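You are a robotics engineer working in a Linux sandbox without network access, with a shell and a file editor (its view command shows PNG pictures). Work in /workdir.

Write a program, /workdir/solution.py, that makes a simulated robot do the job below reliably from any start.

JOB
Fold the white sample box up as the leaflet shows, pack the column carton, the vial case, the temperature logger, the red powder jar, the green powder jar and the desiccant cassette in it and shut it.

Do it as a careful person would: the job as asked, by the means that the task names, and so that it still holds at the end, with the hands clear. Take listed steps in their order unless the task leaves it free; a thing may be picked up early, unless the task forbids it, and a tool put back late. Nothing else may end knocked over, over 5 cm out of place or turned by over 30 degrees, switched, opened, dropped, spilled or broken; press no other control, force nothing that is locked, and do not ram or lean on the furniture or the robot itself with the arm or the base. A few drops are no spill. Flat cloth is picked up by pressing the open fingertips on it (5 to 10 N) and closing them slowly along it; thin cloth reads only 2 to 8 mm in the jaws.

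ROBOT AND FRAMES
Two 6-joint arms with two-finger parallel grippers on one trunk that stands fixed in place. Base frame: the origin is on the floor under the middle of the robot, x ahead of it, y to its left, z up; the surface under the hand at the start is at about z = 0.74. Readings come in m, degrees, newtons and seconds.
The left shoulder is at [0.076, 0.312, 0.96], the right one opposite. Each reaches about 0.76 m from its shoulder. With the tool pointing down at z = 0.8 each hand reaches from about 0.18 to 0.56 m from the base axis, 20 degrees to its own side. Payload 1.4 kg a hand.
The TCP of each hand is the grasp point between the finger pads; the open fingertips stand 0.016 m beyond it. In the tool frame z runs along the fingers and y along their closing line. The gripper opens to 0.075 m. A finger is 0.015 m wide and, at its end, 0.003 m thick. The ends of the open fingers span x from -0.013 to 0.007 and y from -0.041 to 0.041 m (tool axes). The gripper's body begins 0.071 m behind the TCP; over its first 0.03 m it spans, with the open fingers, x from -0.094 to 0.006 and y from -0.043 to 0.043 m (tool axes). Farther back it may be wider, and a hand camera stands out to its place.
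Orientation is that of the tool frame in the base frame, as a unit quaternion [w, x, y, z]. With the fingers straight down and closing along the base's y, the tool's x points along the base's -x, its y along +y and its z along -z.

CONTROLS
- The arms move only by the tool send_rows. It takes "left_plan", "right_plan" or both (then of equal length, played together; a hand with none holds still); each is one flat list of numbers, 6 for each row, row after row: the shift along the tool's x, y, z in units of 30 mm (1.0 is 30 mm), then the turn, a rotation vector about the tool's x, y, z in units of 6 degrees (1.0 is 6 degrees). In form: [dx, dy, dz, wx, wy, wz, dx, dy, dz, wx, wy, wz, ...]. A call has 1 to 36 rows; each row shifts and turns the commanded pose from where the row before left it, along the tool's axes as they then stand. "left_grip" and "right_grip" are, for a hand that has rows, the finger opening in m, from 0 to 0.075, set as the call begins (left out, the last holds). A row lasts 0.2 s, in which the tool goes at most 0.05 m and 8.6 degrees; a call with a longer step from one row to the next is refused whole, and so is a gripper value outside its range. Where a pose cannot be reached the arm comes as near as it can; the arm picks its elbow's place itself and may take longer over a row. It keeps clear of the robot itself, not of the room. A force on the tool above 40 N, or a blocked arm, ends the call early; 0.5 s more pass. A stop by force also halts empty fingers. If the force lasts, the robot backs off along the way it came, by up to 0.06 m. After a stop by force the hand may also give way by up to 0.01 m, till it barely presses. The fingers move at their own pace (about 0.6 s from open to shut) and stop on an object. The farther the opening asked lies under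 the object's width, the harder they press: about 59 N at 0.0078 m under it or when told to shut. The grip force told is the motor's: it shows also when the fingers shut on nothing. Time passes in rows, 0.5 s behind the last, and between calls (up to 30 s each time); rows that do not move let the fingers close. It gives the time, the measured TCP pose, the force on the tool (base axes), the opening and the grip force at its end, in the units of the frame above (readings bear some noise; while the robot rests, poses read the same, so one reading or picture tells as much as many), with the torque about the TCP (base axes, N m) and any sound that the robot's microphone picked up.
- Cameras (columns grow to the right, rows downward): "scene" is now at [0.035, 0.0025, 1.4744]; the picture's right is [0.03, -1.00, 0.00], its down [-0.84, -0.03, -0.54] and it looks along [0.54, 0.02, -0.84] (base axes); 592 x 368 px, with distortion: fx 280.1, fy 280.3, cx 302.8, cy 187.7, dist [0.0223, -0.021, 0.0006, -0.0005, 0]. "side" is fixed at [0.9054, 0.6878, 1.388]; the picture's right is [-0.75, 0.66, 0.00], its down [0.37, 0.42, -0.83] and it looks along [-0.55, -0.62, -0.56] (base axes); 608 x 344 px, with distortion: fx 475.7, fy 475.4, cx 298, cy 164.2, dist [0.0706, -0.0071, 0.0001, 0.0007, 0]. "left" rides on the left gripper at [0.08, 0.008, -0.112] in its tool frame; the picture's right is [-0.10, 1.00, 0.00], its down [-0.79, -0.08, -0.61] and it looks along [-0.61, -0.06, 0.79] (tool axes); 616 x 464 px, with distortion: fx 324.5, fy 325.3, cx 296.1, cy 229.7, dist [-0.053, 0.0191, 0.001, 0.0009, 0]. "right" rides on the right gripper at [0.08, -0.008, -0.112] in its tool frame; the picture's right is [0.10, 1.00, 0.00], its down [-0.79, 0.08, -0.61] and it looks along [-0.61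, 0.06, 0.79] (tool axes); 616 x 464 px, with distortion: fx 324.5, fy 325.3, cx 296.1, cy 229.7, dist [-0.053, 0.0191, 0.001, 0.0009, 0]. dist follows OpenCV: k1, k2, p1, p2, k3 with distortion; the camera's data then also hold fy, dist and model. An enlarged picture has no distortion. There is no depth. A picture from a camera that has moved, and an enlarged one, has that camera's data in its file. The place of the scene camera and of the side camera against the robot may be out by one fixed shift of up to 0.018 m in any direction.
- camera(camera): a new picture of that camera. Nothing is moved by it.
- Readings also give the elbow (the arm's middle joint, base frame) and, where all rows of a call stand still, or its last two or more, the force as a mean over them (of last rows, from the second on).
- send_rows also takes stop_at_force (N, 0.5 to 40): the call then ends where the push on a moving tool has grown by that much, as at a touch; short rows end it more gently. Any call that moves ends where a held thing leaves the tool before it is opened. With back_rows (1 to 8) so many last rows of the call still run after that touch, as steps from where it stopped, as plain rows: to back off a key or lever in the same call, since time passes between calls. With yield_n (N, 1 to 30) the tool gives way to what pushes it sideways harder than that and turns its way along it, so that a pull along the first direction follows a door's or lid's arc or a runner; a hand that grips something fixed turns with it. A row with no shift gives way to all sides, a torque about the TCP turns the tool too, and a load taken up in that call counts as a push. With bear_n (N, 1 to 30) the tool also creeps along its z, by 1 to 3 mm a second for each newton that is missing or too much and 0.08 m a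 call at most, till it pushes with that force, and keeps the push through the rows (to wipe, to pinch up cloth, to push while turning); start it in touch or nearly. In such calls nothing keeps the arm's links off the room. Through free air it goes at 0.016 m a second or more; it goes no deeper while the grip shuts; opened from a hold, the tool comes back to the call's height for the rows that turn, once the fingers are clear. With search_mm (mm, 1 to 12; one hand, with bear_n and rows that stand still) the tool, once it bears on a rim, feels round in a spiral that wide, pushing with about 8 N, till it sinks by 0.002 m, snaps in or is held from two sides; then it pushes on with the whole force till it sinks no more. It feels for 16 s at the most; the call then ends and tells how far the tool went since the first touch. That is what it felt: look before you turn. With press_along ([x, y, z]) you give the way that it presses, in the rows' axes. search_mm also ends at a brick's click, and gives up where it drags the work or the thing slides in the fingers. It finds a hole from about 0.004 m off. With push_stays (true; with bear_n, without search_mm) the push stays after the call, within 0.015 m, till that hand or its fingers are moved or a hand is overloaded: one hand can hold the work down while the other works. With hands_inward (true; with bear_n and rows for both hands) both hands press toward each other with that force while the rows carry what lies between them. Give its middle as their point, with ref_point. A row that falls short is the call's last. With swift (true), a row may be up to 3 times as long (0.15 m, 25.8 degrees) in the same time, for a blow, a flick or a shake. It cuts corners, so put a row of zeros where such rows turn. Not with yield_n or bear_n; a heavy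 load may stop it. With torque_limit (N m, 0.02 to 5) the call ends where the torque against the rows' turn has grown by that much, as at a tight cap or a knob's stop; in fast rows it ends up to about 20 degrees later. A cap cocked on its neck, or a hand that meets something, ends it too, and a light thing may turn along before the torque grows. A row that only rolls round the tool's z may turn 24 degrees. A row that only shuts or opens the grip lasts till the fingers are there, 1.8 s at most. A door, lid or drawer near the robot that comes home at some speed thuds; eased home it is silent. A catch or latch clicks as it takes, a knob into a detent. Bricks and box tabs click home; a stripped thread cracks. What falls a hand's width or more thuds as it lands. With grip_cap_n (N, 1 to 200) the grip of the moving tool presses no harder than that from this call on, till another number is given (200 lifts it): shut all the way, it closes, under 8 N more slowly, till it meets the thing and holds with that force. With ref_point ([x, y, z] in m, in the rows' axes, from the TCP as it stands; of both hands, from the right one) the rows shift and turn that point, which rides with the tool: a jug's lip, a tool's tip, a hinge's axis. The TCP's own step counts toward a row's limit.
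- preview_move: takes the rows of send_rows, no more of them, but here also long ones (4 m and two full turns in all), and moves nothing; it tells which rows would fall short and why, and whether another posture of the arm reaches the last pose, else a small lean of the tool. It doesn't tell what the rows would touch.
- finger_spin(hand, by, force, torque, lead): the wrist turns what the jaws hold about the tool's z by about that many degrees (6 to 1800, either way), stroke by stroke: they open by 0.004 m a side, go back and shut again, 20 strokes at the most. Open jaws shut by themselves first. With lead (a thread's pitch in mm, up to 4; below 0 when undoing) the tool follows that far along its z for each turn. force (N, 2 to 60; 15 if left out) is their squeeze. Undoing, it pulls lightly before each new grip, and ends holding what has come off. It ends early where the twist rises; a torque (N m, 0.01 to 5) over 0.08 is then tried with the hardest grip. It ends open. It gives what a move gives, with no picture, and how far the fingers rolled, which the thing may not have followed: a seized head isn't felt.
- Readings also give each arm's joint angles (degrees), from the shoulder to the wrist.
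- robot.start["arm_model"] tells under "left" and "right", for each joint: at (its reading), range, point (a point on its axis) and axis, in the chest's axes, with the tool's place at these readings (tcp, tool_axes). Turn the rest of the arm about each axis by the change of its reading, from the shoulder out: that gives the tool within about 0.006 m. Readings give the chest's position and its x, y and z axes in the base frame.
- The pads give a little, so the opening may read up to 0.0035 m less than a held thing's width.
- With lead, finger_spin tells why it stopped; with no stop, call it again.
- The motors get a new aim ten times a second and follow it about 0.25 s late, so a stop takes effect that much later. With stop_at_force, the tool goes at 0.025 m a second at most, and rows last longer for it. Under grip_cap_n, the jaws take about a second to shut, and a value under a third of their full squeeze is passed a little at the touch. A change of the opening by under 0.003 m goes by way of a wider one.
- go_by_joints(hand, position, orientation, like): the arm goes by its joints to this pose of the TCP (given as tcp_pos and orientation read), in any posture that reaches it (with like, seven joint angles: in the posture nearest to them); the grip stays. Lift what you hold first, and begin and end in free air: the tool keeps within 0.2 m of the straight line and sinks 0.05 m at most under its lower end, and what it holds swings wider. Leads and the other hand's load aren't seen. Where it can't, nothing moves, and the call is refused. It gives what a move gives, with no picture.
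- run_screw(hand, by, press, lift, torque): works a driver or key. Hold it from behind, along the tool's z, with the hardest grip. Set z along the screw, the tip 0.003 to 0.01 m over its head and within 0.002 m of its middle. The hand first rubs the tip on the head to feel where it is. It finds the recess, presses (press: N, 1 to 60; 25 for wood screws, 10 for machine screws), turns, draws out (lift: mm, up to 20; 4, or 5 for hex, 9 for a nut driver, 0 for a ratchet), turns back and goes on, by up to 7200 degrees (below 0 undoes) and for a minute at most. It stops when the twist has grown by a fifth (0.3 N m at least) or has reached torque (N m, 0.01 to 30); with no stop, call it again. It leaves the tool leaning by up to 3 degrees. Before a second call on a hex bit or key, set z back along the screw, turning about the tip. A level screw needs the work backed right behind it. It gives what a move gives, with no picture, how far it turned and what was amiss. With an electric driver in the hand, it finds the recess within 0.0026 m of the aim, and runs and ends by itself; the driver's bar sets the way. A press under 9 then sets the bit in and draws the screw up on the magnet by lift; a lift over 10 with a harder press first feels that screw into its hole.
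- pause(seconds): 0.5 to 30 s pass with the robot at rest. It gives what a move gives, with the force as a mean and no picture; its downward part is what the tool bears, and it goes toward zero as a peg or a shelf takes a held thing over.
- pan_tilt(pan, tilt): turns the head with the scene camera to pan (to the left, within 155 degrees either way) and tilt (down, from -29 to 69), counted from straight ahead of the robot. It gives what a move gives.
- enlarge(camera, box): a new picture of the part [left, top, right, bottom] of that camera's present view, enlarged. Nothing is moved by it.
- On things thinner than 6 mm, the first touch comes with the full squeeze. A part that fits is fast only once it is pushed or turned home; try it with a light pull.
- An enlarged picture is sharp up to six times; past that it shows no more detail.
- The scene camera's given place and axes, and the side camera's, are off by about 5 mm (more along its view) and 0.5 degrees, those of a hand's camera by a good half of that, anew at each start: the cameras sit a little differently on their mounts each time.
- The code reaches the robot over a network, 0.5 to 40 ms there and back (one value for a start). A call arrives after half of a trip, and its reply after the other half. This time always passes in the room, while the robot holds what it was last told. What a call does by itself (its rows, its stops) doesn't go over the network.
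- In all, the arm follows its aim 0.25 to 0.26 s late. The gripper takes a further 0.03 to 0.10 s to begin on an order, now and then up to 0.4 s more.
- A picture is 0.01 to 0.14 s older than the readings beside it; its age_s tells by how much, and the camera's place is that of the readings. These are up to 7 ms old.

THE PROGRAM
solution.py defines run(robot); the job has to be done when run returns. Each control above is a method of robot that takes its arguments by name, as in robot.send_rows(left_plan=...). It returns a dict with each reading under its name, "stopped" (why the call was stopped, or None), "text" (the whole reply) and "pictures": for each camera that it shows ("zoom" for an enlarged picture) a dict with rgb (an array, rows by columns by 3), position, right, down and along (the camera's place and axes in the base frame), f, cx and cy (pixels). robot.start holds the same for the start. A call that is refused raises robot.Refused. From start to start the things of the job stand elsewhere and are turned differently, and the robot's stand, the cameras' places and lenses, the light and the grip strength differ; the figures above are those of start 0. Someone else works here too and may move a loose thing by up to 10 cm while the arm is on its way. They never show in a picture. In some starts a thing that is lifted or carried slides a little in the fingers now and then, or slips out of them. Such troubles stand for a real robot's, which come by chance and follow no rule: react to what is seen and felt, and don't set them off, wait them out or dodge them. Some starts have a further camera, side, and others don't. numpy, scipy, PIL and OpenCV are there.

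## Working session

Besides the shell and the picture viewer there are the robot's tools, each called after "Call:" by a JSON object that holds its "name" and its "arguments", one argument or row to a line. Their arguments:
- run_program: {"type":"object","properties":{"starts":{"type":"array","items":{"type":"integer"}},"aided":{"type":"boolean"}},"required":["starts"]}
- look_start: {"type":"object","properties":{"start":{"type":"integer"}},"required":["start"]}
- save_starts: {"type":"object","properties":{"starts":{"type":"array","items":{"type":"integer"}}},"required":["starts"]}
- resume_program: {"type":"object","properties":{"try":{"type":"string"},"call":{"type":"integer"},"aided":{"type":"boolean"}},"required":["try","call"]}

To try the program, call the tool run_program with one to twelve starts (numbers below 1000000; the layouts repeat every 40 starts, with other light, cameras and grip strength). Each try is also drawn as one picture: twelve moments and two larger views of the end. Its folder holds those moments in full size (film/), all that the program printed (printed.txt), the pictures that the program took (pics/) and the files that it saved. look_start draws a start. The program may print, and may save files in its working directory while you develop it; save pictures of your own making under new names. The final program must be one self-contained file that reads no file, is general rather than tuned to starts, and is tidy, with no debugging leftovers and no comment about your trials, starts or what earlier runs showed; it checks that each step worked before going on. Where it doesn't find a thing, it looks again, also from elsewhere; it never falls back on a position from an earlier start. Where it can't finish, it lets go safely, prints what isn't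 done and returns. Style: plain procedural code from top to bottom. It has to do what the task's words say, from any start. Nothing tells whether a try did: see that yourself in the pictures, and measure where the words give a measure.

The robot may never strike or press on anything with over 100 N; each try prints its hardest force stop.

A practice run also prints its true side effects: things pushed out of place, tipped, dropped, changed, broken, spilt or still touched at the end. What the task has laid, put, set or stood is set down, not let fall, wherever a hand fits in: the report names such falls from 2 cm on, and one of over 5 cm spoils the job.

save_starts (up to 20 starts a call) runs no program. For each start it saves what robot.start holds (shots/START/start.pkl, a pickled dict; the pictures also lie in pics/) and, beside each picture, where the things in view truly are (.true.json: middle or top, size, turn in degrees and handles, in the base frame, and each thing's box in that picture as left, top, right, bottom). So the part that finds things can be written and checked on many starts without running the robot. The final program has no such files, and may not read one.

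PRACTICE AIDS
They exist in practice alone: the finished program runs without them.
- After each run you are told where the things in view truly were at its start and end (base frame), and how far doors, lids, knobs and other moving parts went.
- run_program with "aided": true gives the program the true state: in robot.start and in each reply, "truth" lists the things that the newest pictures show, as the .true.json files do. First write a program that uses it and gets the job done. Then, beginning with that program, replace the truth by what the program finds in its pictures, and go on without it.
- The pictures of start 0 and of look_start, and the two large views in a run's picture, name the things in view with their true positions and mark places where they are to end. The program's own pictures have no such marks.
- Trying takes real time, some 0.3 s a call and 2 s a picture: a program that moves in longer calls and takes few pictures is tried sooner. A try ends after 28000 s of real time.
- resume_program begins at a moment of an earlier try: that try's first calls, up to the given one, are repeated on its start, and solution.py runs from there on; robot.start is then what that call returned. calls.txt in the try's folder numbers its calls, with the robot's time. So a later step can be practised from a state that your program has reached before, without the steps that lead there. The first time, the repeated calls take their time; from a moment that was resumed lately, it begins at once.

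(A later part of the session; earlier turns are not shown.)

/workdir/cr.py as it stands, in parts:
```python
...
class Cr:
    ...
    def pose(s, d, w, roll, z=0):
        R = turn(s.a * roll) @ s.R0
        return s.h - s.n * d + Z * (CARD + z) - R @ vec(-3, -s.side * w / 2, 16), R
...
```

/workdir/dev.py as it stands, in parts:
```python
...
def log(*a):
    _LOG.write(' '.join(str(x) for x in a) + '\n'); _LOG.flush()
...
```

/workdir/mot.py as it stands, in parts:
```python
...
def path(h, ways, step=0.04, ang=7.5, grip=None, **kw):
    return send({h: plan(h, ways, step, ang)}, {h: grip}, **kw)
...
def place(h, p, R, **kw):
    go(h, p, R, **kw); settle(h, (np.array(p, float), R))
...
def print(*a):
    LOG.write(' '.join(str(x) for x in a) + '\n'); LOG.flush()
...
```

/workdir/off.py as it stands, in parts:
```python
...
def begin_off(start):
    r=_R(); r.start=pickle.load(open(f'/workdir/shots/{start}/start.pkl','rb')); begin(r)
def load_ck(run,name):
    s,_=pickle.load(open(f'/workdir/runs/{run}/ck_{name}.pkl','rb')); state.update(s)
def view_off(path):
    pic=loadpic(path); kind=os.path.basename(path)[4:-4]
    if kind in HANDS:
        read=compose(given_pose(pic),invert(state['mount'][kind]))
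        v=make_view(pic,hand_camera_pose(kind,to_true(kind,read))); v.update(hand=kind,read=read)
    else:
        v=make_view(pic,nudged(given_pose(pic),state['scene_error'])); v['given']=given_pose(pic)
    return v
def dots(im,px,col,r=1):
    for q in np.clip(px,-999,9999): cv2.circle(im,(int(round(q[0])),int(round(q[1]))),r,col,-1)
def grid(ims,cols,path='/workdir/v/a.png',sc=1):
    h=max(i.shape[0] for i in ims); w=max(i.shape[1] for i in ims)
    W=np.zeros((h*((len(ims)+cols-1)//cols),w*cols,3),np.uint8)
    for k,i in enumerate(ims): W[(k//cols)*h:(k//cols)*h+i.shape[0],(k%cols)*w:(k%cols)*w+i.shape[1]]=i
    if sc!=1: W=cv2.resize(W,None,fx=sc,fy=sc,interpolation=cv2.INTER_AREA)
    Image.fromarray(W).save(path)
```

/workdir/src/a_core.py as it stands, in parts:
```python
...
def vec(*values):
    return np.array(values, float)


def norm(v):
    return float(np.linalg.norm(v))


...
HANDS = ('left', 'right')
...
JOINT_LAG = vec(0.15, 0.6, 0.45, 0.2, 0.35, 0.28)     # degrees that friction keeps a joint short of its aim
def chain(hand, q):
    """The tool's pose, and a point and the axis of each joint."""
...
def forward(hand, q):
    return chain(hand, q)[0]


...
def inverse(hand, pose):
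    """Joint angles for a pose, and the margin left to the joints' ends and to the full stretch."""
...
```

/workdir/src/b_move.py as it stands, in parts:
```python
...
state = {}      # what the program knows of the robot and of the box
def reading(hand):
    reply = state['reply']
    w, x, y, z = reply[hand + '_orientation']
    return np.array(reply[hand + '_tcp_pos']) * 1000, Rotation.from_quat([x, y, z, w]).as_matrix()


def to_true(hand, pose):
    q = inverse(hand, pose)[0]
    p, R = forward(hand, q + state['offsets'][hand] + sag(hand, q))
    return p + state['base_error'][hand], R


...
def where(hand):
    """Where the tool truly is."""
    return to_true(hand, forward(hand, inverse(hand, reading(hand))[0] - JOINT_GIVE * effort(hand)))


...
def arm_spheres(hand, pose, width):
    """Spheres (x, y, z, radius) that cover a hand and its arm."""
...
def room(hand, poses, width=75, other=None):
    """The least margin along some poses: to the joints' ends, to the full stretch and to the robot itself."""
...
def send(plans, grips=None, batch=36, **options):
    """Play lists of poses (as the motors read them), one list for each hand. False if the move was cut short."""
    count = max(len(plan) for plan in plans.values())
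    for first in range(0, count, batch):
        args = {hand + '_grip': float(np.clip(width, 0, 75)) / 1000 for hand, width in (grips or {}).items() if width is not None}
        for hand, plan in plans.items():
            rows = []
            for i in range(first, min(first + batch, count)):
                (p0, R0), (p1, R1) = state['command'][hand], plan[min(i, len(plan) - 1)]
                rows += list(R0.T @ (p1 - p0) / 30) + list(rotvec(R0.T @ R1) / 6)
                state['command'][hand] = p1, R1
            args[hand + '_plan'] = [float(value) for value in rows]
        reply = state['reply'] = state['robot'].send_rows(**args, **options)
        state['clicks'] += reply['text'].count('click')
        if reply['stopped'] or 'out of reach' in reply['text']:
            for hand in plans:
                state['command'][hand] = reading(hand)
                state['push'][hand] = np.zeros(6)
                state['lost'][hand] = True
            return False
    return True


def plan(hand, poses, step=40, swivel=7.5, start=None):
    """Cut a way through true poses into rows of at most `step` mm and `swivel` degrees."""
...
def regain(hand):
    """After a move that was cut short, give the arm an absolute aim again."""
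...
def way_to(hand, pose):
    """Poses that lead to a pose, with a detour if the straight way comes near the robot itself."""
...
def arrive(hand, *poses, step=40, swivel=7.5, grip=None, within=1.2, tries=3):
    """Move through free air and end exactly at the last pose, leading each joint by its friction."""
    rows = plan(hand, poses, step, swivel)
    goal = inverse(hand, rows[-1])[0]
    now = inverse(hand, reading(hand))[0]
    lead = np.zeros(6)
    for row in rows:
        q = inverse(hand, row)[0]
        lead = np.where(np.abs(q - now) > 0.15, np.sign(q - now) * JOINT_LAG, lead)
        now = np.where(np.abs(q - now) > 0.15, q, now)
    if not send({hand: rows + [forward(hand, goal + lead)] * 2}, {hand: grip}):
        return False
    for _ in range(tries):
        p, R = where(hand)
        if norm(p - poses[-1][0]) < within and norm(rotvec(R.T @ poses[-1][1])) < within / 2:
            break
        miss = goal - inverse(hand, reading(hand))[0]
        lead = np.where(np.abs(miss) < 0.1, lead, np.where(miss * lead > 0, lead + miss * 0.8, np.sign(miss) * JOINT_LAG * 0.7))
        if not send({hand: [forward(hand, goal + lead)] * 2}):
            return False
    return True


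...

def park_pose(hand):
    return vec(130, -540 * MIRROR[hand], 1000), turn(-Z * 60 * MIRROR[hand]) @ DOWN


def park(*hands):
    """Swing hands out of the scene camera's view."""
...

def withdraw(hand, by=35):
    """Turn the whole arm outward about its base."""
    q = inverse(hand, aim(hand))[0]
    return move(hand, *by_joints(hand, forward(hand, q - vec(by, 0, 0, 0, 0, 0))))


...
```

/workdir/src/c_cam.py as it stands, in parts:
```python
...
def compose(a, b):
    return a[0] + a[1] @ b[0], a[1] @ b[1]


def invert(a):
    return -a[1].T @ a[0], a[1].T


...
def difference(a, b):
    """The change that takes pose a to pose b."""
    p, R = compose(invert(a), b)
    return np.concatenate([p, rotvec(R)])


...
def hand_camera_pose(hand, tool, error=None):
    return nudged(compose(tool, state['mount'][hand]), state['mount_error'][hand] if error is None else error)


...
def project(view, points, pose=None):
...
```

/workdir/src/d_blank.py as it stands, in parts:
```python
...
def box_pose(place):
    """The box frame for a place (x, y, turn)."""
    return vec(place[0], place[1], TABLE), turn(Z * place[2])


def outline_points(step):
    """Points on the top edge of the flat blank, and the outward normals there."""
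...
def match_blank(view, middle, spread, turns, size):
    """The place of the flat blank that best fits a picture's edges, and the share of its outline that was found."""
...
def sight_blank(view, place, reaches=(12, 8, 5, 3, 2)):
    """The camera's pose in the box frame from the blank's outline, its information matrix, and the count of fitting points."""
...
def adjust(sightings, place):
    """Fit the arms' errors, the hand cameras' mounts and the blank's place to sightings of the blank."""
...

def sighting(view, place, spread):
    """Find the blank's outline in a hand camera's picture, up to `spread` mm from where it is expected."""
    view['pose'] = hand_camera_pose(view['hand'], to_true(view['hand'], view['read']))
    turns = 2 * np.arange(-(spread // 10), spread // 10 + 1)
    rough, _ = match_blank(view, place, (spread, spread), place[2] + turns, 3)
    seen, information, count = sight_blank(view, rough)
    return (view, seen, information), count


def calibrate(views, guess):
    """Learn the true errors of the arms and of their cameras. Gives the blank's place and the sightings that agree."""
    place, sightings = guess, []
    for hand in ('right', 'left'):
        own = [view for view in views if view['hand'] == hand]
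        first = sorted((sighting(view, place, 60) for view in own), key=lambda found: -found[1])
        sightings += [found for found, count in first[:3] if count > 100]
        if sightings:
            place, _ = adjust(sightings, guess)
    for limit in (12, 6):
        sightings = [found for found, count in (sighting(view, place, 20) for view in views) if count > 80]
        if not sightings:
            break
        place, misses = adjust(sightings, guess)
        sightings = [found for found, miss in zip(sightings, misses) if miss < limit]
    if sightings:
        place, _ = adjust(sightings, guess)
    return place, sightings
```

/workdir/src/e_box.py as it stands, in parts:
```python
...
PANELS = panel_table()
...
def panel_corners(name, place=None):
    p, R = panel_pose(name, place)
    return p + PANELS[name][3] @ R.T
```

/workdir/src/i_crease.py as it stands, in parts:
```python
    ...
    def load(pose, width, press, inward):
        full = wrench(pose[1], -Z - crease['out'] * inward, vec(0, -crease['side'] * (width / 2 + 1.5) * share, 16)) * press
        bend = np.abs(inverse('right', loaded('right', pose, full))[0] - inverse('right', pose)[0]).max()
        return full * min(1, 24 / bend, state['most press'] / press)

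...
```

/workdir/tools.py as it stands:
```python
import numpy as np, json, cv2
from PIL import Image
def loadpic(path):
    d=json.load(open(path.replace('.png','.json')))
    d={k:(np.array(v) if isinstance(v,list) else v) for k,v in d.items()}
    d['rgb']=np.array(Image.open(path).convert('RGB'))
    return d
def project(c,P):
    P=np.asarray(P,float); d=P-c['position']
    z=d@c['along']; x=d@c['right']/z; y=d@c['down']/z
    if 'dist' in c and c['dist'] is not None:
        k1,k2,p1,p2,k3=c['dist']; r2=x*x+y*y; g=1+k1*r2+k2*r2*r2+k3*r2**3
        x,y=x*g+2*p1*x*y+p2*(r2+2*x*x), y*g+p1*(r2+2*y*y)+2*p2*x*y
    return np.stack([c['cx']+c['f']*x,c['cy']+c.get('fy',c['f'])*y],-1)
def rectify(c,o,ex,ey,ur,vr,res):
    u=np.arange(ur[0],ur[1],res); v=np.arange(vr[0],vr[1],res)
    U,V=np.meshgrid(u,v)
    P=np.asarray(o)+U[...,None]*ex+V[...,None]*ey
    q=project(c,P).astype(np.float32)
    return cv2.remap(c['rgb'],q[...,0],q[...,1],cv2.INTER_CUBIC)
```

```bash
cd /workdir; python3 - <<'E'
import glob,re
rows=[]
for d in sorted(glob.glob('runs/082_*')):
    t=open(d+'/log.txt').read()
    for m in re.finditer(r'-- (\w+ \w+) side (-?1) a(-?\d+) room \S+ P(\d+)\n(.*?)  look #\d+ t\d+ \w+=(-?\d+)',t,re.S):
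        name,side,a,P,body,res=m.groups()
        if int(a)<45 or 'inner' in name: continue
        s=[]
        for l in body.split('\n'):
            k=re.match(r'     (\w+) (\d+)? *d(-?\d+) o(\d+) r(-?\d+) f(\d+) (?:\w+=(-?\d+))? ?b(-?\d+)',l)
            if k and (k[2] is None or int(k[2])>100): s.append('%s>%s %s/%s/%s%s |'%(k[2] or 'S',k[7],k[3],k[4],k[5],' b'+k[8] if abs(int(k[8]))>2 else ''))
        rows.append((name.split()[0],int(side),d[14:],0,int(a),P,' '.join(s),res))
for r in sorted(rows,key=lambda r:r[:3]): print(r[0],r[1],'s'+r[2],'a%d'%r[4],'P'+r[5],r[6],r[7])
E
```

```text
far -1 s0 a72 P21 112>111 59/56/27 | 133>129 58/44/28 | 145>138 56/39/26 | 153>142 53/35/21 | 82
far -1 s0 a82 P21 112>112 66/62/27 | 137>131 66/50/28 | 149>142 64/42/25 | 157>146 59/37/22 | 125
far -1 s11 a68 P19 112>103 55/57/28 | 133>121 54/42/28 | 145>134 53/36/25 | 153>138 49/34/21 | 80
far -1 s11 a80 P19 112>111 68/63/27 | 137>131 68/50/27 | 149>140 65/43/24 | 157>144 60/37/22 | 118
far -1 s12 a53 P16 112>92 39/44/29 b-9 | 133>106 36/29/29 b-11 | 145>110 34/24/26 b-11 | 153>108 34/22/20 b-11 | 66
far -1 s12 a66 P16 112>100 51/53/28 b-4 | 137>118 49/37/28 b-5 | 149>121 46/31/26 b-7 | 157>126 44/27/21 b-9 | 77
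far -1 s12 a77 P16 112>107 60/58/27 | 141>128 58/41/29 | 153>136 54/34/27 b-5 | 161>137 47/28/23 b-6 | 84
far -1 s17 a60 P25 112>87 48/51/28 b-18 | 133>104 48/36/28 b-18 | 145>106 45/31/25 b-18 | 153>106 47/28/19 b-18 | 64
far -1 s17 a64 P25 112>101 51/53/27 b-4 | 137>119 48/37/28 b-4 | 149>127 46/30/25 b-7 | 157>136 45/27/20 b-7 | 79
far -1 s17 a79 P25 112>112 68/62/26 | 141>135 66/47/26 | 153>139 63/41/22 b-3 | 161>143 59/36/19 b-7 | 84
far -1 s2 a70 P15 112>109 58/55/27 | 133>124 57/44/28 | 145>134 53/38/27 | 153>137 48/34/22 | 80
far -1 s2 a80 P15 112>110 66/62/27 | 137>131 65/47/29 | 149>139 61/41/26 | 157>141 54/36/22 | 83
far -1 s2 a83 P15 112>111 71/64/27 | 141>133 66/49/26 | 153>139 60/42/24 | 161>140 49/32/23 | 84
far -1 s4 a78 P25 112>110 64/62/27 | 137>135 62/45/28 | 149>140 61/39/26 | 157>145 57/35/21 | 86
far -1 s7 a82 P19 112>112 64/62/27 | 141>136 64/44/28 | 153>139 59/39/25 | S>103 38/31/24 b-13 | 82
far 1 s15 a71 P19 112>110 60/59/27 b-3 | 133>128 57/46/29 b-3 | 145>136 55/38/25 b-5 | 153>138 50/35/21 b-5 | 80
far 1 s15 a80 P19 112>110 65/65/28 b-3 | 137>134 63/47/29 b-3 | 149>138 57/39/26 b-4 | 157>139 48/34/22 b-5 | 82
far 1 s15 a82 P19 112>110 65/65/28 b-3 | S>103 56/54/30 b-11 | 82
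far 1 s4 a70 P25 112>101 56/57/28 b-7 | 133>119 55/42/28 b-7 | 145>125 53/36/25 b-9 | 153>134 52/34/20 b-9 | 78
far 1 s7 a72 P19 112>109 57/59/28 | 133>125 54/43/29 | 145>131 53/36/25 b-6 | 153>136 50/34/21 b-6 | 80
far 1 s7 a80 P19 112>110 63/64/28 | 137>134 61/46/29 | 149>137 60/39/25 b-5 | 157>138 54/35/21 b-7 | 82
near -1 s11 a74 P25 112>111 45/48/28 | 133>134 44/34/29 | 145>139 38/30/27 | 153>141 32/25/22 | 74
near -1 s11 a74 P25 112>114 44/46/28 | 137>138 42/33/29 | 149>141 34/27/27 | 157>144 27/21/22 | 74
near -1 s11 a74 P25 112>114 48/49/28 | 141>140 45/34/29 | 153>145 38/28/27 | 161>150 35/22/21 | 74
near -1 s11 a74 P25 112>114 48/49/28 | 145>143 45/32/29 | 157>149 38/24/27 | 165>158 36/18/21 | 74
near -1 s11 a74 P25 112>115 47/48/28 | 149>148 44/29/29 | 161>158 41/22/26 | 169>162 39/16/21 | 96
near -1 s4 a62 P16 112>108 33/37/28 | 133>121 31/25/29 b-4 | 145>130 28/21/26 b-4 | 153>133 25/19/21 b-4 | 76
near -1 s4 a76 P16 112>112 47/49/28 | 137>136 45/35/29 | 149>137 38/28/27 | 157>137 30/23/22 | 79
near -1 s4 a79 P16 112>112 50/52/28 | 141>136 47/35/29 | 153>138 39/28/27 b-3 | 161>136 32/21/22 b-6 | 80
near -1 s7 a53 P16 112>106 26/32/28 | 133>118 24/20/29 b-4 | 145>115 23/16/25 b-7 | 153>110 21/15/20 b-8 | 60
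near -1 s7 a60 P16 112>110 33/36/28 | 137>122 29/24/29 b-4 | 149>118 26/19/26 b-8 | 157>111 24/16/20 b-11 | 68
near -1 s7 a68 P16 112>106 41/45/28 b-3 | 141>127 37/28/29 b-4 | 153>130 34/23/26 b-7 | 161>133 29/19/22 b-7 | 76
near -1 s7 a76 P16 112>111 50/50/28 | 145>136 44/33/29 | 157>136 34/24/27 b-3 | 165>120 22/17/23 b-6 | 78
near -1 s7 a78 P16 112>112 49/50/27 | 149>136 40/31/30 | 161>136 31/20/27 b-6 | 169>114 16/12/23 b-7 | 79
near 1 s0 a70 P25 112>111 41/44/27 | 133>133 39/31/28 | 145>138 33/27/27 | 153>138 26/22/21 | 66
near 1 s0 a66 P25 112>112 38/41/27 | 137>135 36/28/28 | 149>138 29/24/27 | 157>138 20/18/22 | 80
near 1 s0 a80 P25 112>112 52/54/27 | 141>138 50/37/28 | 153>141 40/30/27 | 161>142 28/22/22 | 65
near 1 s0 a65 P25 112>114 39/40/27 | 145>138 35/26/28 | 157>140 25/19/27 | 165>134 19/14/21 | 65
near 1 s0 a65 P25 112>112 39/41/27 | 149>138 33/25/29 | 161>139 24/17/27 b-3 | S>103 12/9/23 b-9 | 82
near 1 s12 a56 P16 112>90 31/39/28 b-13 | 133>108 30/23/28 b-13 | 145>110 29/20/26 b-13 | 153>108 29/18/20 b-13 | 60
near 1 s12 a60 P16 112>110 42/44/27 | 137>128 39/31/29 | 149>134 35/25/27 b-3 | 157>135 30/21/22 b-3 | 78
near 1 s12 a78 P16 112>111 56/56/27 | 141>136 54/39/28 | 153>138 48/32/27 b-4 | 161>138 39/26/23 b-5 | 78
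near 1 s12 a78 P16 112>114 58/56/27 | 145>137 52/38/29 | 157>139 40/29/29 | 165>137 26/19/24 | 80
near 1 s15 a52 P16 112>102 22/31/28 | 133>118 21/18/28 | 145>115 19/14/25 | 153>110 17/13/20 | 62
near 1 s15 a62 P16 112>112 34/37/28 b6 | 137>130 31/25/29 b4 | 149>134 26/20/27 b4 | 157>116 16/16/22 b4 | 70
near 1 s15 a70 P16 112>112 43/46/28 b6 | 141>135 39/30/29 b5 | 153>133 35/23/26 | 161>135 31/20/21 | 78
near 1 s15 a78 P16 112>113 51/52/28 b6 | 145>137 45/34/30 b5 | 157>137 36/24/27 | 165>135 30/18/21 b-4 | 78
near 1 s15 a78 P16 112>113 51/52/28 b6 | 149>136 44/31/30 | S>103 28/21/32 b-12 | 79
near 1 s17 a73 P25 112>112 45/47/27 | 133>134 43/34/28 | 145>138 36/30/27 | 153>139 29/24/22 | 80
near 1 s17 a80 P25 112>114 52/51/27 | 137>137 50/38/28 | 149>140 44/32/26 | 157>141 36/26/22 b-3 | 82
near 1 s17 a82 P25 112>113 54/54/27 | 141>138 51/38/29 | 153>142 41/30/27 | 161>142 28/22/23 | 82
near 1 s2 a76 P19 112>113 52/52/27 | 133>136 50/39/28 | 145>139 44/34/27 | 153>141 37/29/22 | 81
near 1 s2 a81 P19 112>117 55/54/27 | 137>138 52/40/29 | 149>142 45/34/27 | 157>143 36/27/22 | 70
near 1 s2 a70 P19 112>115 46/46/27 | 141>140 43/32/29 | 153>142 35/26/27 | 161>144 26/19/23 | 84
```

```bash
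cd /workdir; head -3 runs/082_start15/log.txt; for s in 15 12; do echo == $s; awk '/CHECKPOINT front/{f=1} f' runs/082_start$s/log.txt | grep -v "forearm" | cut -c1-130 | head -34; done; grep -h calibrated runs/082_*/log.txt; sed -n '45,60p' runs/082_start17/calls.txt; cat runs/082_start2/printed.txt | tail -5
```

```text
calibrated [ 473.9 -274.8   16.7] [ 470. -282.   17.] 13 [2, 7]
scene [-8.2 -5.7  4.7 -0.6  0.7  0. ] edge 300.0
CHECKPOINT s1_34 t 55.2
== 15
CHECKPOINT front396 t 900.4
#402 F58 d18.3 o61.1 r14.3 g0 F=48 T=2 I=60 nS=78 fS=81 nFE=85 fFE=86 [-5. -8.  0.]
#403 F73 d15.9 o46.6 r24.5 g0 F=67 T=3 I=60 nS=78 fS=81 nFE=85 fFE=86 [ -4. -13.   0.]
#404 F85 d15.8 o42.9 r34.6 g2 F=80 T=3 I=56 nS=78 fS=81 nFE=87 fFE=87 [ -4. -14.   0.]
#407 goal 57,61 at 58,67 roll29 F [-0. -2. -6.] o46 g0 F=81 T=6 I=88 nS=78 fS=81 nFE=87 fFE=88 [ -4. -14.   0.]
#408 goal 57,53 at 57,64 roll29 F [ -0.  -1. -10.] o46 g1 F=82 T=7 I=93 nS=79 fS=81 nFE=88 fFE=88 [ -4. -14.   0.]
#409 goal 60,43 at 57,62 roll30 F [ -1.   1. -13.] o46 g2 F=82 T=7 I=97 nS=81 fS=81 nFE=88 fFE=88 [ -4. -14.   0.]
  peek #409 hem
  #415 TEXT ['left hand out of reach, approached as far as the arm can: row 17 (row 17: joint 4 at its end (1 is at the shoulder);
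  look #416 t944 F=46 T=28 I=38 () [ 396. -182.   -0.] 0.39 ERR [ 5.2  8.  -0.4]
  make room 2 [ 392. -172.    0.] 8
  look #426 t972  () [ 394. -174.   -0.] 0.36 ERR [ 5.5  9.2 -0.4]
CHECKPOINT front426 t 972.1
#433 F58 d16.6 o59.6 r14.4 g0 F=46 T=3 I=64 nS=78 fS=81 nFE=85 fFE=86 [-6. -9.  0.]
#434 F73 d12.6 o45.9 r25.4 g0 F=63 T=3 I=64 nS=78 fS=81 nFE=85 fFE=86 [ -4. -14.   0.]
#435 F85 d12.3 o40.7 r33.7 g0 F=74 T=3 I=64 nS=78 fS=81 nFE=85 fFE=86 [ -4. -17.   0.]
#437 goal 57,61 at 56,67 roll29 F [-0. -1. -4.] o46 g1 F=74 T=6 I=92 nS=78 fS=81 nFE=86 fFE=86 [ -4. -17.   0.]
#438 goal 57,53 at 54,66 roll30 F [-1.  0. -9.] o46 g2 F=76 T=6 I=93 nS=79 fS=81 nFE=88 fFE=87 [ -4. -17.   0.]
#439 goal 60,43 at 57,62 roll31 F [ -1.   3. -11.] o47 g3 F=75 T=8 I=100 nS=82 fS=82 nFE=87 fFE=87 [ -4. -17.   0.]
  peek #439 hem
  #445 TEXT ['left hand out of reach, approached as far as the arm can: row 17 (row 17: joint 4 at its end (1 is at the shoulder);
  look #446 t1012 F=44 T=28 I=42 () [ 395. -183.   -1.] 0.40 ERR [ 4.8  7.8 -0.8]
  make room 1 [ 392. -172.    0.] 8
TIMEOUT in the front wall
== 12
CHECKPOINT front423 t 815.8
#430 F58 d26.9 o62.1 r12.6 g0 F=56 T=3 I=67 nS=80 fS=77 nFE=85 fFE=83 [ 0. -1. -0.]
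#431 F73 d25.7 o55.3 r24.3 g0 F=70 T=2 I=67 nS=80 fS=77 nFE=85 fFE=84 [ 0. -4. -0.]
#432 F85 d25.2 o50.2 r34.3 g0 F=83 T=2 I=67 nS=80 fS=77 nFE=88 fFE=88 [ 0. -4. -0.]
#437 goal 57,61 at 57,62 roll27 F [ 1. -1. -4.] o46 g0 F=83 T=5 I=86 nS=79 fS=77 nFE=88 fFE=88 [ 0. -5. -0.]
#438 goal 57,53 at 57,56 roll28 F [ 1. -0. -8.] o46 g1 F=85 T=6 I=93 nS=80 fS=80 nFE=88 fFE=91 [ 0. -5. -0.]
#439 goal 60,43 at 56,53 roll29 F [  1.   2. -11.] o46 g2 F=87 T=6 I=97 nS=80 fS=81 nFE=90 fFE=93 [ 0. -5. -0.]
#440 goal 65,36 at 58,46 roll29 F [ 1.  6. -9.] o47 g4 F=88 T=8 I=108 nS=83 fS=83 nFE=89 fFE=89 [ 0. -5. -0.]
#441 goal 72,30 at 58,46 roll25 F [  1.   6. -11.] o47 g4 F=87 T=8 I=108 nS=83 fS=83 nFE=89 fFE=89 [ 0. -5. -0.]
#443 goal 0,1 at 81,56 roll13 F [  2.  -3. -21.] o5 g51 F=89 T=1 I=118 nS=84 fS=84 nFE=89 fFE=89 [ 0. -5. -0.]
  #444 STOP row 13 (left hand): the held thing left the tool; the comma of 21
  #447 STOP row 15 (right hand): the arm was blocked; the commanded pos of 20
  #450 STOP row 3 (right hand): the arm was blocked; the commanded pose of 8
  look #451 t869 F=48 T=29 I=47 () [ 375. -238.   -5.] 0.33 
  make room -9 [ 368. -200.   -8.] 13
  #461 STOP row 20 (right hand): the arm was blocked; the commanded pos of 20
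  look #462 t896  () [ 370. -202.   -9.] 0.29 
CHECKPOINT front462 t 895.5
#470 F58 d32.1 o66.3 r12.5 g0 F=60 T=3 I=69 nS=80 fS=81 nFE=85 fFE=83 [-0.  2. -0.]
#471 F73 d30.9 o59.5 r24.2 g0 F=76 T=3 I=69 nS=80 fS=80 nFE=86 fFE=86 [-0.  0. -0.]
#472 F85 d30.8 o54.3 r34.0 g0 F=89 T=3 I=69 nS=80 fS=80 nFE=89 fFE=89 [-0.  0. -0.]
#475 goal 57,61 at 61,59 roll27 F [ 0. -1. -4.] o46 g0 F=89 T=5 I=88 nS=80 fS=80 nFE=89 fFE=89 [-0.  0. -0.]
#476 goal 57,53 at 62,52 roll27 F [-0. -0. -7.] o46 g1 F=90 T=7 I=100 nS=80 fS=80 nFE=90 fFE=90 [-0.  0. -0.]
#477 goal 60,43 at 63,49 roll28 F [ -0.   2. -10.] o46 g2 F=91 T=9 I=103 nS=81 fS=81 nFE=91 fFE=91 [-0.  0. -0.]
#478 goal 65,36 at 65,46 roll29 F [  0.   3. -12.] o47 g4 F=90 T=10 I=108 nS=82 fS=82 nFE=90 fFE=90 [-0.  0. -0.]
#479 goal 72,30 at 65,46 roll25 F [  0.   5. -13.] o47 g4 F=90 T=11 I=111 nS=82 fS=82 nFE=90 fFE=90 [-0.  0. -0.]
#481 goal 0,1 at 74,46 roll14 F [  1.  -0. -15.] o16 g51 F=90 T=16 I=121 nS=84 fS=84 nFE=90 fFE=90 [-0.  0. -1.]
#483 goal 78,34 at 78,43 roll4 F [ 0. -0. -8.] o11 g51 F=90 T=31 I=127 nS=87 fS=87 nFE=90 fFE=90 [-0.  2. -1.]
#484 goal 74,32 at 72,38 roll3 F [-0.  1. -4.] o22 g2 F=89 T=20 I=121 nS=87 fS=87 nFE=90 fFE=90 [-0.  4. -1.]
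#485 goal 74,14 at 76,19 roll2 F [ -1.   1. -10.] o23 g4 F=90 T=32 I=126 nS=87 fS=87 nFE=90 fFE=90 [ 0.  8. -2.]
#486 goal 79,14 at 87,16 roll-1 F [-1. -1. -7.] o8 g51 F=91 T=56 I=123 nS=88 fS=88 nFE=90 fFE=90 [ 2.  8. -1.]
  #488 TEXT ['right hand out of reach, approached as far as the arm can: row 4 (row 4: the arm would meet the other arm; short by 
  #493 STOP row 7 (right hand): the arm was blocked; the commanded pose of 21
  look #497 t958 F=72 T=26 I=73 (F=52 T=31 I=76) [ 402. -192.  -10.] -0.13 ERR [ -76.  -225.5   -3.1]
calibrated [ 489.4 -190.9   -7.5] [ 489. -189.   -7.] 13 [6, 7]
calibrated [ 356.5 -124.1   10.9] [ 356. -125.   11.] 13 [6, 7]
calibrated [387.9 -57.  -33.1] [387. -58. -33.] 13 [6, 7]
calibrated [ 473.9 -274.8   16.7] [ 470. -282.   17.] 13 [2, 7]
calibrated [ 433.1 -175.7   -4.5] [ 433. -177.   -5.] 13 [6, 7]
calibrated [ 321.8 -241.2  -16.1] [ 322. -243.  -16.] 13 [6, 7]
calibrated [ 510.3 -156.5    7.9] [ 511. -155.    8.] 12 [6, 6]
calibrated [ 435.6 -175.3   10.8] [ 436. -177.   11.] 13 [6, 7]
45 91.3 s send_rows
46 91.3 s enlarge
47 97.2 s send_rows
48 99.2 s send_rows
49 100.3 s send_rows
50 101.9 s send_rows
51 103.4 s send_rows
52 105.9 s send_rows
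53 107.8 s send_rows
54 109.9 s send_rows
55 111.6 s send_rows
56 113.2 s send_rows
57 114.5 s send_rows
58 116.9 s send_rows
59 121.5 s send_rows
60 121.5 s enlarge
```

```bash
cd /workdir; ls runs/082_start15/pics | head -24 | tr '\n' ' '; cat > t8.py <<'E'
from off import *
import sys,time
run=sys.argv[1]; st=int(run.split('start')[1]); begin_off(st)
fs=sorted(glob.glob(f'runs/{run}/pics/*.png'))
views=[view_off(f) for f in fs[:22] if f.endswith(('left.png','right.png')) and not os.path.basename(f).startswith('000')]
zs=[f for f in fs if f.endswith('zoom.png')][:2]; sc=[f for f in fs if f.endswith('scene.png') and not os.path.basename(f).startswith('000')][0]
v=view_off(sc); place,share=match_blank(v,(430,-170),(220,300),range(-60,61,3),5)
z=view_off(zs[0]); before,share=match_blank(z,place,(36,36),place[2]+np.arange(-8,9,2),3); print(before,share)
t=time.time(); place,sg=calibrate(views,before); print(place,[s[0]['hand'][0] for s in sg],time.time()-t)
for h in HANDS: print(h,state['offsets'][h],state['base_error'][h],state['mount_error'][h])
ims=[]; pts,_=outline_points(6); p,B=box_pose(place)
for v in views:
    (vv,seen,info),count=sighting(v,place,20); im=v['rgb'].copy(); dots(im,project(v,p+pts@B.T),(255,0,0)); dots(im,project(v,pts,seen),(0,255,0))
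    print(v['hand'],count,any(s[0] is v for s in sg),difference(seen,compose(invert(box_pose(place)),v['pose'])))
    if v['hand']=='left': ims.append(im)
grid(ims,3,sc=0.8)
E
python3 t8.py 082_start15
```

```text
000_left.json 000_left.png 000_right.json 000_right.png 000_scene.json 000_scene.png 000_side.json 000_side.png 003_scene.json 003_scene.png 004_zoom.json 004_zoom.png 006_right.json 006_right.png 009_right.json 009_right.png 011_right.json 011_right.png 014_right.json 014_right.png 016_right.json 016_right.png 019_right.json 019_right.png [ 480. -275.   16.] 0.8249946
[ 473.9 -274.8   16.7] ['r', 'r', 'r', 'r', 'r', 'r', 'r', 'l', 'l'] 10.262892723083496
left [ 4.9 -8.4  2.6 -0.8  2.1  3.4] [ -3.5  22.  -39.1] [ 5.5 17.3 37.2 -0.1  2.9  0.1]
right [-0.6 -0.7  0.4  2.6 -0.7  1. ] [15.1  6.6 -2.6] [-2.3  1.2 -4.3  0.2  0.   0.2]
right 179 True [ 0.6  0.2  0.3 -0.  -0.1 -0.1]
right 179 True [-0.4 -0.1 -0.2  0.2 -0.2  0.1]
right 168 True [ 0.7  0.6 -0.4 -0.1 -0.   0.1]
right 151 True [ 0.3 -0.1 -0.2  0.1  0.2 -0.2]
right 118 True [-0.  -0.5  0.  -0.  -0.2  0. ]
right 127 True [ 0.6 -0.   1.  -0.1  0.1 -0.1]
right 118 True [-0.1 -0.9  0.3 -0.3  0.  -0. ]
left 53 False [-43.1 -28.4 -56.3  -3.2  -1.    3.9]
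left 56 False [ 9.7  4.9 31.9 -0.5  4.  -4.4]
left 26 False [-0.3 11.7 17.3  1.7  2.8  1.1]
left 50 False [ 11.7  -1.1 -14.3  -0.    0.8  -4.7]
left 135 True [ 1.4 -0.1  0.4  0.1  0.1 -0.4]
left 185 True [-2.9  0.2 -0.  -0.1 -0.2  0.2]
```

View /workdir/v/a.png

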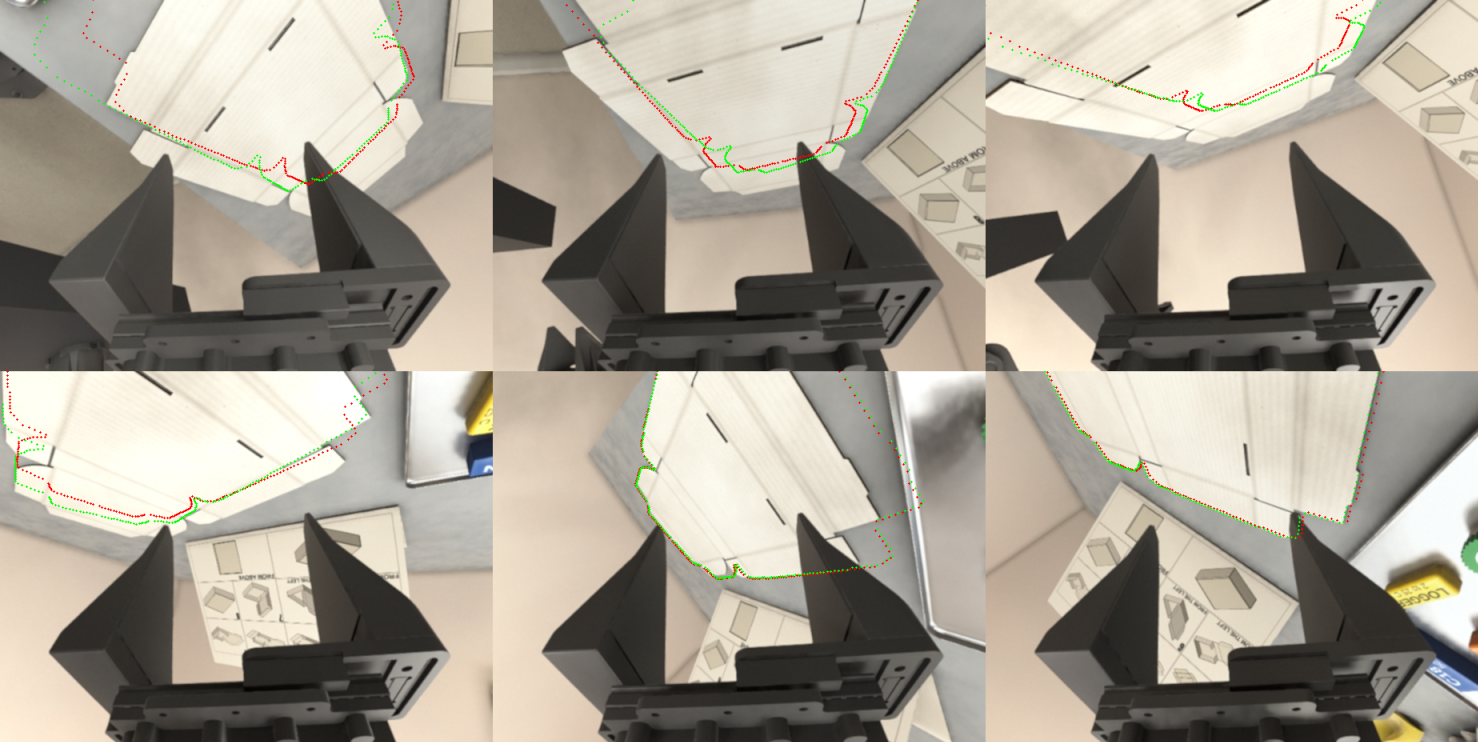

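```bash
cd /workdir
cp -r src src_082; cat t.py | head -70; python3 - <<'E'
import re
p='/workdir/src/d_blank.py'; s=open(p).read()
a=s.index('def sighting('); 
s=s[:a]+'''def sighting(view, place, spread):
    """Find the blank's outline in a hand camera's picture; the camera may be turned by up to `spread` degrees from its expected pose."""
    expected = view['pose'] = hand_camera_pose(view['hand'], to_true(view['hand'], view['read']))
    p, R = compose(invert(expected), box_pose(place))
    points, normals = outline_points(7)
    points, normals, origin = p + points @ R.T, normals @ R.T, (np.zeros(3), np.eye(3))
    across = project(view, points + normals, origin) - project(view, points, origin)
    along = project(view, points + np.cross(normals, R[:, 2]), origin) - project(view, points, origin)
    square = along[:, ::-1] * vec(1, -1)
    across = square * (np.sign(np.sum(square * across, 1)) / (np.linalg.norm(square, axis=1) + 1e-9))[:, None]
    slope = np.stack(np.gradient(cv2.GaussianBlur(np.log(view['gray'] + 10), (0, 0), 3))[::-1], -1)
    bright = cv2.erode(view['gray'], np.ones((13, 13))) > 0.33 * np.percentile(view['gray'], 95)
    slope *= (bright / (np.linalg.norm(slope, axis=-1) + 0.012))[..., None]
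    steps = np.arange(-spread, spread + 0.1)
    turns = Rotation.from_rotvec([(a, b, c) for a in steps for b in steps for c in steps[::2]], degrees=True).as_matrix()
    pixels = project(view, points @ turns, origin).astype(np.float32)
    found = cv2.remap(slope.astype(np.float32), pixels[..., 0], pixels[..., 1], cv2.INTER_LINEAR)
    view['pose'] = expected[0], expected[1] @ turns[np.argmin(np.sum(found * across, (1, 2)))]
    seen, information, count = sight_blank(view, place)
    return (view, seen, information), count


def calibrate(views, guess):
    """Learn the true errors of the arms and of their cameras. Gives the blank's place and the sightings that agree."""
    place, sightings = guess, []
    for hand in HANDS:
        state['offsets'][hand], state['mount_error'][hand], state['base_error'][hand] = np.zeros(6), np.zeros(6), np.zeros(3)
    for hand in ('right', 'left'):
        first = sorted((sighting(view, place, 10) for view in views if view['hand'] == hand), key=lambda found: -found[1])
        sightings += [found for found, count in first[:4] if count > 90]
        if sightings:
            place, _ = adjust(sightings, guess)
    for limit in (12, 6):
        sightings = [found for found, count in (sighting(view, place, 4) for view in views) if count > 80]
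        if not sightings:
            break
        place, misses = adjust(sightings, guess)
        sightings = [found for found, miss in zip(sightings, misses) if miss < limit]
    if sightings:
        place, _ = adjust(sightings, guess)
    return place, sightings
'''
open(p,'w').write(s)
E
cat > t8.py <<'E'
from off import *
import sys,time
for run in sys.argv[1:]:
    st=int(run.split('start')[1]); begin_off(st)
    fs=sorted(glob.glob(f'runs/{run}/pics/*.png'))
    views=[view_off(f) for f in fs[:22] if f.endswith(('left.png','right.png')) and not os.path.basename(f).startswith('000')]
    zs=[f for f in fs if f.endswith('zoom.png')][:2]; sc=[f for f in fs if f.endswith('scene.png') and not os.path.basename(f).startswith('000')][0]
    v=view_off(sc); place,share=match_blank(v,(430,-170),(220,300),range(-60,61,3),5)
    z=view_off(zs[0]); before,share=match_blank(z,place,(36,36),place[2]+np.arange(-8,9,2),3)
    print(run,'first',[sighting(v,before,10)[1] for v in views])
    t=time.time(); place,sg=calibrate(views,before); print('  ',place,open(f'runs/{run}/log.txt').read().split('calibrated')[1].split(']')[1],''.join(s[0]['hand'][0] for s in sg),round(time.time()-t),[sighting(v,place,4)[1] for v in views])
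    for h in HANDS: print('  ',h,state['offsets'][h],state['mount_error'][h])
E
python3 t8.py 082_start{15,0,4,12,2,7,11,17}
```

```text
exec(open('off.py').read())
import json,time
def log(*a): print(*a)
def shift_box(goal): state['place']=goal+0.; state['shifts']=0
for st,edge in ((17,262),(4,308),(2,195),(15,304),(12,195),(11,195)):
    begin_off(st)
    for h in HANDS:
        p,R=park_pose(h); q=Rotation.from_matrix(R).as_quat(); state['reply'][h+'_tcp_pos']=p/1000; state['reply'][h+'_orientation']=np.roll(q,1); state['command'][h]=p,R
    T={t['name']:t for ff in glob.glob(f'shots/{st}/pics/*.true.json') for t in (lambda d:d if isinstance(d,list) else d.get('things',d))(json.load(open(ff)))}
    b=T['white sample box']; pl=state['place']=vec(b['centre'][0]*1e3,b['centre'][1]*1e3,b['yaw']%360-180); A=state['angles']={n:0 for n in PANELS}
    P=map_points(); ty=T['vial case']['centre'][1]*1e3-42
    other=(P[...,1]>ty-112)|((P[...,0]>edge+(345 if edge<200 else 395))&(P[...,1]>pl[1]-200))
    state['free']=cv2.distanceTransform(1-other.astype(np.uint8),cv2.DIST_L2,3)*4; state['table edge']=edge; state['shifts']=0
    print('START',st,pl); t=time.time()
    for n in ('near wall','far wall'): print(n,end=' '); make_room(lambda: bite_room(best_crease(n)),3); A[n]=85
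    print('ears',end=' '); make_room(lambda: least(ear_room(o,*best_ear_grip(o)) for o in EARS),5)
    for e in EARS: A[ear_name(e)]=85
    for n,a in (('inner wall',72),('front wall',25)): print(n,end=' '); make_room(lambda: bite_room(best_crease(n)),3); A[n]=a
    print('hem',end=' '); make_room(hem_room); A.update({'front wall':90,'wall top':86,'inner wall':94})
    for n,a in (('near wing',92),('far wing',92),('lid flap',72)): print(n,end=' '); make_room(lambda: bite_room(best_crease(n)),3); A[n]=a
    print('lid',end=' '); make_room(lid_room); print('time',round(time.time()-t))
082_start15 first [179, 179, 168, 151, 118, 127, 118, 261, 275, 260, 260, 288, 185]
   [ 470.4 -281.3   17.1]  [ 470. -282.   17. rrrrrrrllllll 9 [179, 179, 168, 151, 118, 127, 118, 261, 275, 260, 259, 288, 185]
   left [ 0.  -0.1  0.3 -4.   0.2  1.6] [-0.5 -0.2  6.4 -0.2 -0.   0. ]
   right [-0.1 -0.7  0.3  2.7 -0.7  1. ] [-2.3  1.2 -4.3  0.2  0.1  0.2]
082_start0 first [182, 171, 182, 153, 117, 143, 125, 297, 266, 286, 183, 304, 167]
   [ 489.4 -190.9   -7.5]  [ 489. -189.   -7. rrrrrrrllllll 10 [182, 171, 182, 153, 117, 143, 125, 297, 266, 286, 183, 304, 167]
   left [-0.2 -0.5  0.7  2.2 -0.5  1.5] [-1.8 -4.7  0.6 -0.  -0.3 -0. ]
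   right [-0.5 -0.6 -0.  -1.4 -1.   1.3] [ 0.   0.4 -0.4  0.2  0.2  0.1]
082_start4 first [178, 176, 145, 124, 148, 126, 274, 247, 282, 181, 260, 189]
   [ 510.3 -156.5    7.9]  [ 511. -155.    8. rrrrrrllllll 9 [178, 176, 145, 124, 148, 126, 274, 247, 282, 181, 260, 189]
   left [-0.9 -0.3 -0.3  4.2 -2.7  1.1] [ 1.9 -1.2  1.5 -0.1 -0.  -0.1]
   right [-0.4 -0.5  0.1 -3.  -0.3 -3.8] [ 1.2 -0.6  0.9  0.3  0.1 -0.1]
082_start12 first [147, 182, 142, 160, 128, 148, 123, 218, 218, 229, 151, 209, 126]
   [387.9 -57.  -33.1]  [387. -58. -33. rrrrrrrllllll 9 [146, 182, 142, 160, 128, 148, 123, 218, 218, 229, 151, 209, 126]
   left [ 0.2 -0.5 -0.  -3.   1.4  2. ] [-0.9 -1.7  0.3  0.3 -0.1 -0. ]
   right [ 0.1 -0.2 -0.1 -0.5  0.3  1.9] [ 1.4  0.4  5.  -0.   0.1 -0. ]
082_start2 first [149, 200, 147, 155, 133, 161, 134, 214, 216, 218, 180, 231, 167]
   [ 321.8 -241.2  -16.1]  [ 322. -243.  -16. rrrrrrrllllll 9 [149, 200, 147, 155, 133, 161, 134, 214, 216, 218, 180, 232, 167]
   left [ 0.1 -0.2  0.2 -1.3  0.4 -0.9] [-4.  -1.8  1.4  0.   0.1  0.2]
   right [ 0.1 -0.8  1.   0.9  1.4 -1.6] [ 1.   1.8 -2.  -0.2  0.2 -0. ]
082_start7 first [178, 250, 171, 156, 113, 149, 135, 269, 252, 255, 201, 259, 186]
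   [ 435.6 -175.3   10.8]  [ 436. -177.   11. rrrrrrrllllll 10 [178, 250, 171, 156, 113, 149, 135, 269, 252, 255, 201, 259, 186]
   left [ 0.7 -0.9  0.2 -3.6  3.1 -3.5] [ 1.4 -0.8 -1.9  0.  -0.2 -0.1]
   right [ 0.5 -0.9  0.7  2.3  1.9  0.4] [-0.2  3.3 -6.4  0.3 -0.2 -0.1]
082_start11 first [161, 214, 163, 156, 111, 151, 136, 248, 243, 252, 219, 262, 186]
   [ 356.5 -124.1   10.9]  [ 356. -125.   11. rrrrrrrllllll 9 [161, 214, 163, 156, 111, 151, 136, 248, 243, 252, 219, 262, 186]
   left [ 0.3 -0.6  0.5 -1.8  1.2 -2.5] [1.5 2.9 2.4 0.1 0.2 0. ]
   right [ 0.  -0.8  0.9  2.7  0.1  2. ] [-2.3  0.9  6.3  0.4 -0.2  0. ]
082_start17 first [174, 206, 188, 154, 121, 149, 134, 241, 233, 236, 179, 261, 169]
   [ 433.1 -175.7   -4.5]  [ 433. -177.   -5. rrrrrrrllllll 10 [174, 206, 188, 154, 121, 149, 134, 241, 233, 236, 179, 261, 169]
   left [ 0.5 -0.9  0.2  0.   3.2 -6.3] [-1.3  1.  -0.5  0.1 -0.4 -0. ]
   right [ 0.8 -0.9  0.9  3.6  1.8  0.2] [ 0.7  0.2 -5.8  0.   0.1 -0. ]
```

```bash
cd /workdir; python3 - <<'E'
p='/workdir/src/b_move.py'; s=open(p).read()
s=s.replace("""        if reply['stopped'] or 'out of reach' in reply['text']:
            for hand in plans:
""","""        if reply['stopped'] or 'out of reach' in reply['text']:
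            for hand in HANDS if reply['stopped'] else plans:
""")
s=s.replace("""        miss = goal - inverse(hand, reading(hand))[0]
        lead = np.where(np.abs(miss) < 0.1, lead, np.where(miss * lead > 0, lead + miss * 0.8, np.sign(miss) * JOINT_LAG * 0.7))
        if not send({hand: [forward(hand, goal + lead)] * 2}):
            return False
    return True
""","""        miss = goal - inverse(hand, reading(hand))[0]
        lead = np.where(np.abs(miss) < 0.1, lead, np.where(miss * lead > 0, lead + miss * 0.8, np.sign(miss) * JOINT_LAG * 0.7))
        if np.abs(miss).max() > 3 or not send({hand: [forward(hand, goal + lead.clip(-3 * JOINT_LAG, 3 * JOINT_LAG))] * 2}):
            return False
    return True
""")
a=s.index('def park_pose'); b=s.index('def withdraw')
s=s[:a]+'''def park_pose(hand, spin=0):
    return forward(hand, vec(-40, -8, 100, 72, 90, spin))


def park(*hands):
    """Swing hands out of the scene camera's view."""
    for _ in range(2):
        goals = {hand: park_pose(hand, np.clip(inverse(hand, where(hand))[0][5], -80, 80)) for hand in hands}
        hands = [hand for hand in hands if norm(where(hand)[0] - goals[hand][0]) > 40]
        for hand in hands:
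            regain(hand)
            state['push'][hand] = np.zeros(6)
        if not hands or send({hand: plan(hand, way_to(hand, goals[hand]), 46, 8.2) for hand in hands}):
            break


'''+s[b:]
open(p,'w').write(s)
E
cat > t9.py <<'E'
from off import *
begin_off(17); load_ck('082_start17','s3_236')
L=pickle.load(open('runs/082_start17/looks/0321.pkl','rb'))
v=view_off('runs/082_start17/pics/003_scene.png')
ims=[]
for q in ((-40,-8,100,72),(-35,-12,100,72),(-30,-15,98,70)):
    im=v['rgb'].copy()
    for h in HANDS:
        for spin,col in ((0,(255,0,0)),(80,(0,255,0)),(-80,(0,0,255))):
            pose=forward(h,vec(*q,90,spin)); S=arm_spheres(h,pose,75)
            j=chain(h,vec(*q,90,spin))[1]; S=np.vstack([S,(*j[1],60),(*j[2],55)])
            if h=='right': print(q,spin,pose[0],'ymin',(S[:,1]-S[:,3]).min().round(),'xmin',(S[:,0]-S[:,3]).min().round(),'zmin',(S[:,2]-S[:,3]).min().round(),'room',round(room(h,[pose],75,park_pose('left'))))
            for *m,r in S:
                px=project(v,np.array(m)); rad=r*v['f'][0]/((m-v['pose'][0])@v['pose'][1][:,2])
                cv2.circle(im,tuple(np.clip(px,-999,2000).astype(int).tolist()),int(abs(rad)),col,1)
    for pl in ((470,-282,17),(322,-243,-16),(395,-340,0),(395,-200,0)):
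        for n in PANELS:
            state['angles']=dict.fromkeys(PANELS,0); cv2.polylines(im,[project(v,panel_corners(n,vec(*pl))).astype(np.int32)],True,(255,255,0),1)
    ims.append(im)
grid(ims,2)
E
python3 t9.py
```

```text
(-40, -8, 100, 72) 0 [ 254.7 -463.4 1029.6] ymin -548.0 xmin -8.0 zmin 900.0 room 15
(-40, -8, 100, 72) 80 [ 309.9 -452.5 1039.8] ymin -543.0 xmin -8.0 zmin 900.0 room 15
(-40, -8, 100, 72) -80 [ 253.6 -519.7 1039.8] ymin -574.0 xmin -8.0 zmin 900.0 room 15
(-35, -12, 100, 72) 0 [ 263.7 -442.7 1045.8] ymin -522.0 xmin -24.0 zmin 900.0 room 15
(-35, -12, 100, 72) 80 [ 317.2 -426.6 1058.4] ymin -515.0 xmin -24.0 zmin 900.0 room 15
(-35, -12, 100, 72) -80 [ 266.9 -498.4 1058.4] ymin -555.0 xmin -24.0 zmin 900.0 room 15
(-30, -15, 98, 70) 0 [ 283.  -428.7 1070.2] ymin -501.0 xmin -37.0 zmin 900.0 room 17
(-30, -15, 98, 70) 80 [ 333.3 -407.2 1086.9] ymin -491.0 xmin -37.0 zmin 900.0 room 17
(-30, -15, 98, 70) -80 [ 289.4 -483.1 1086.9] ymin -541.0 xmin -37.0 zmin 900.0 room 17
```

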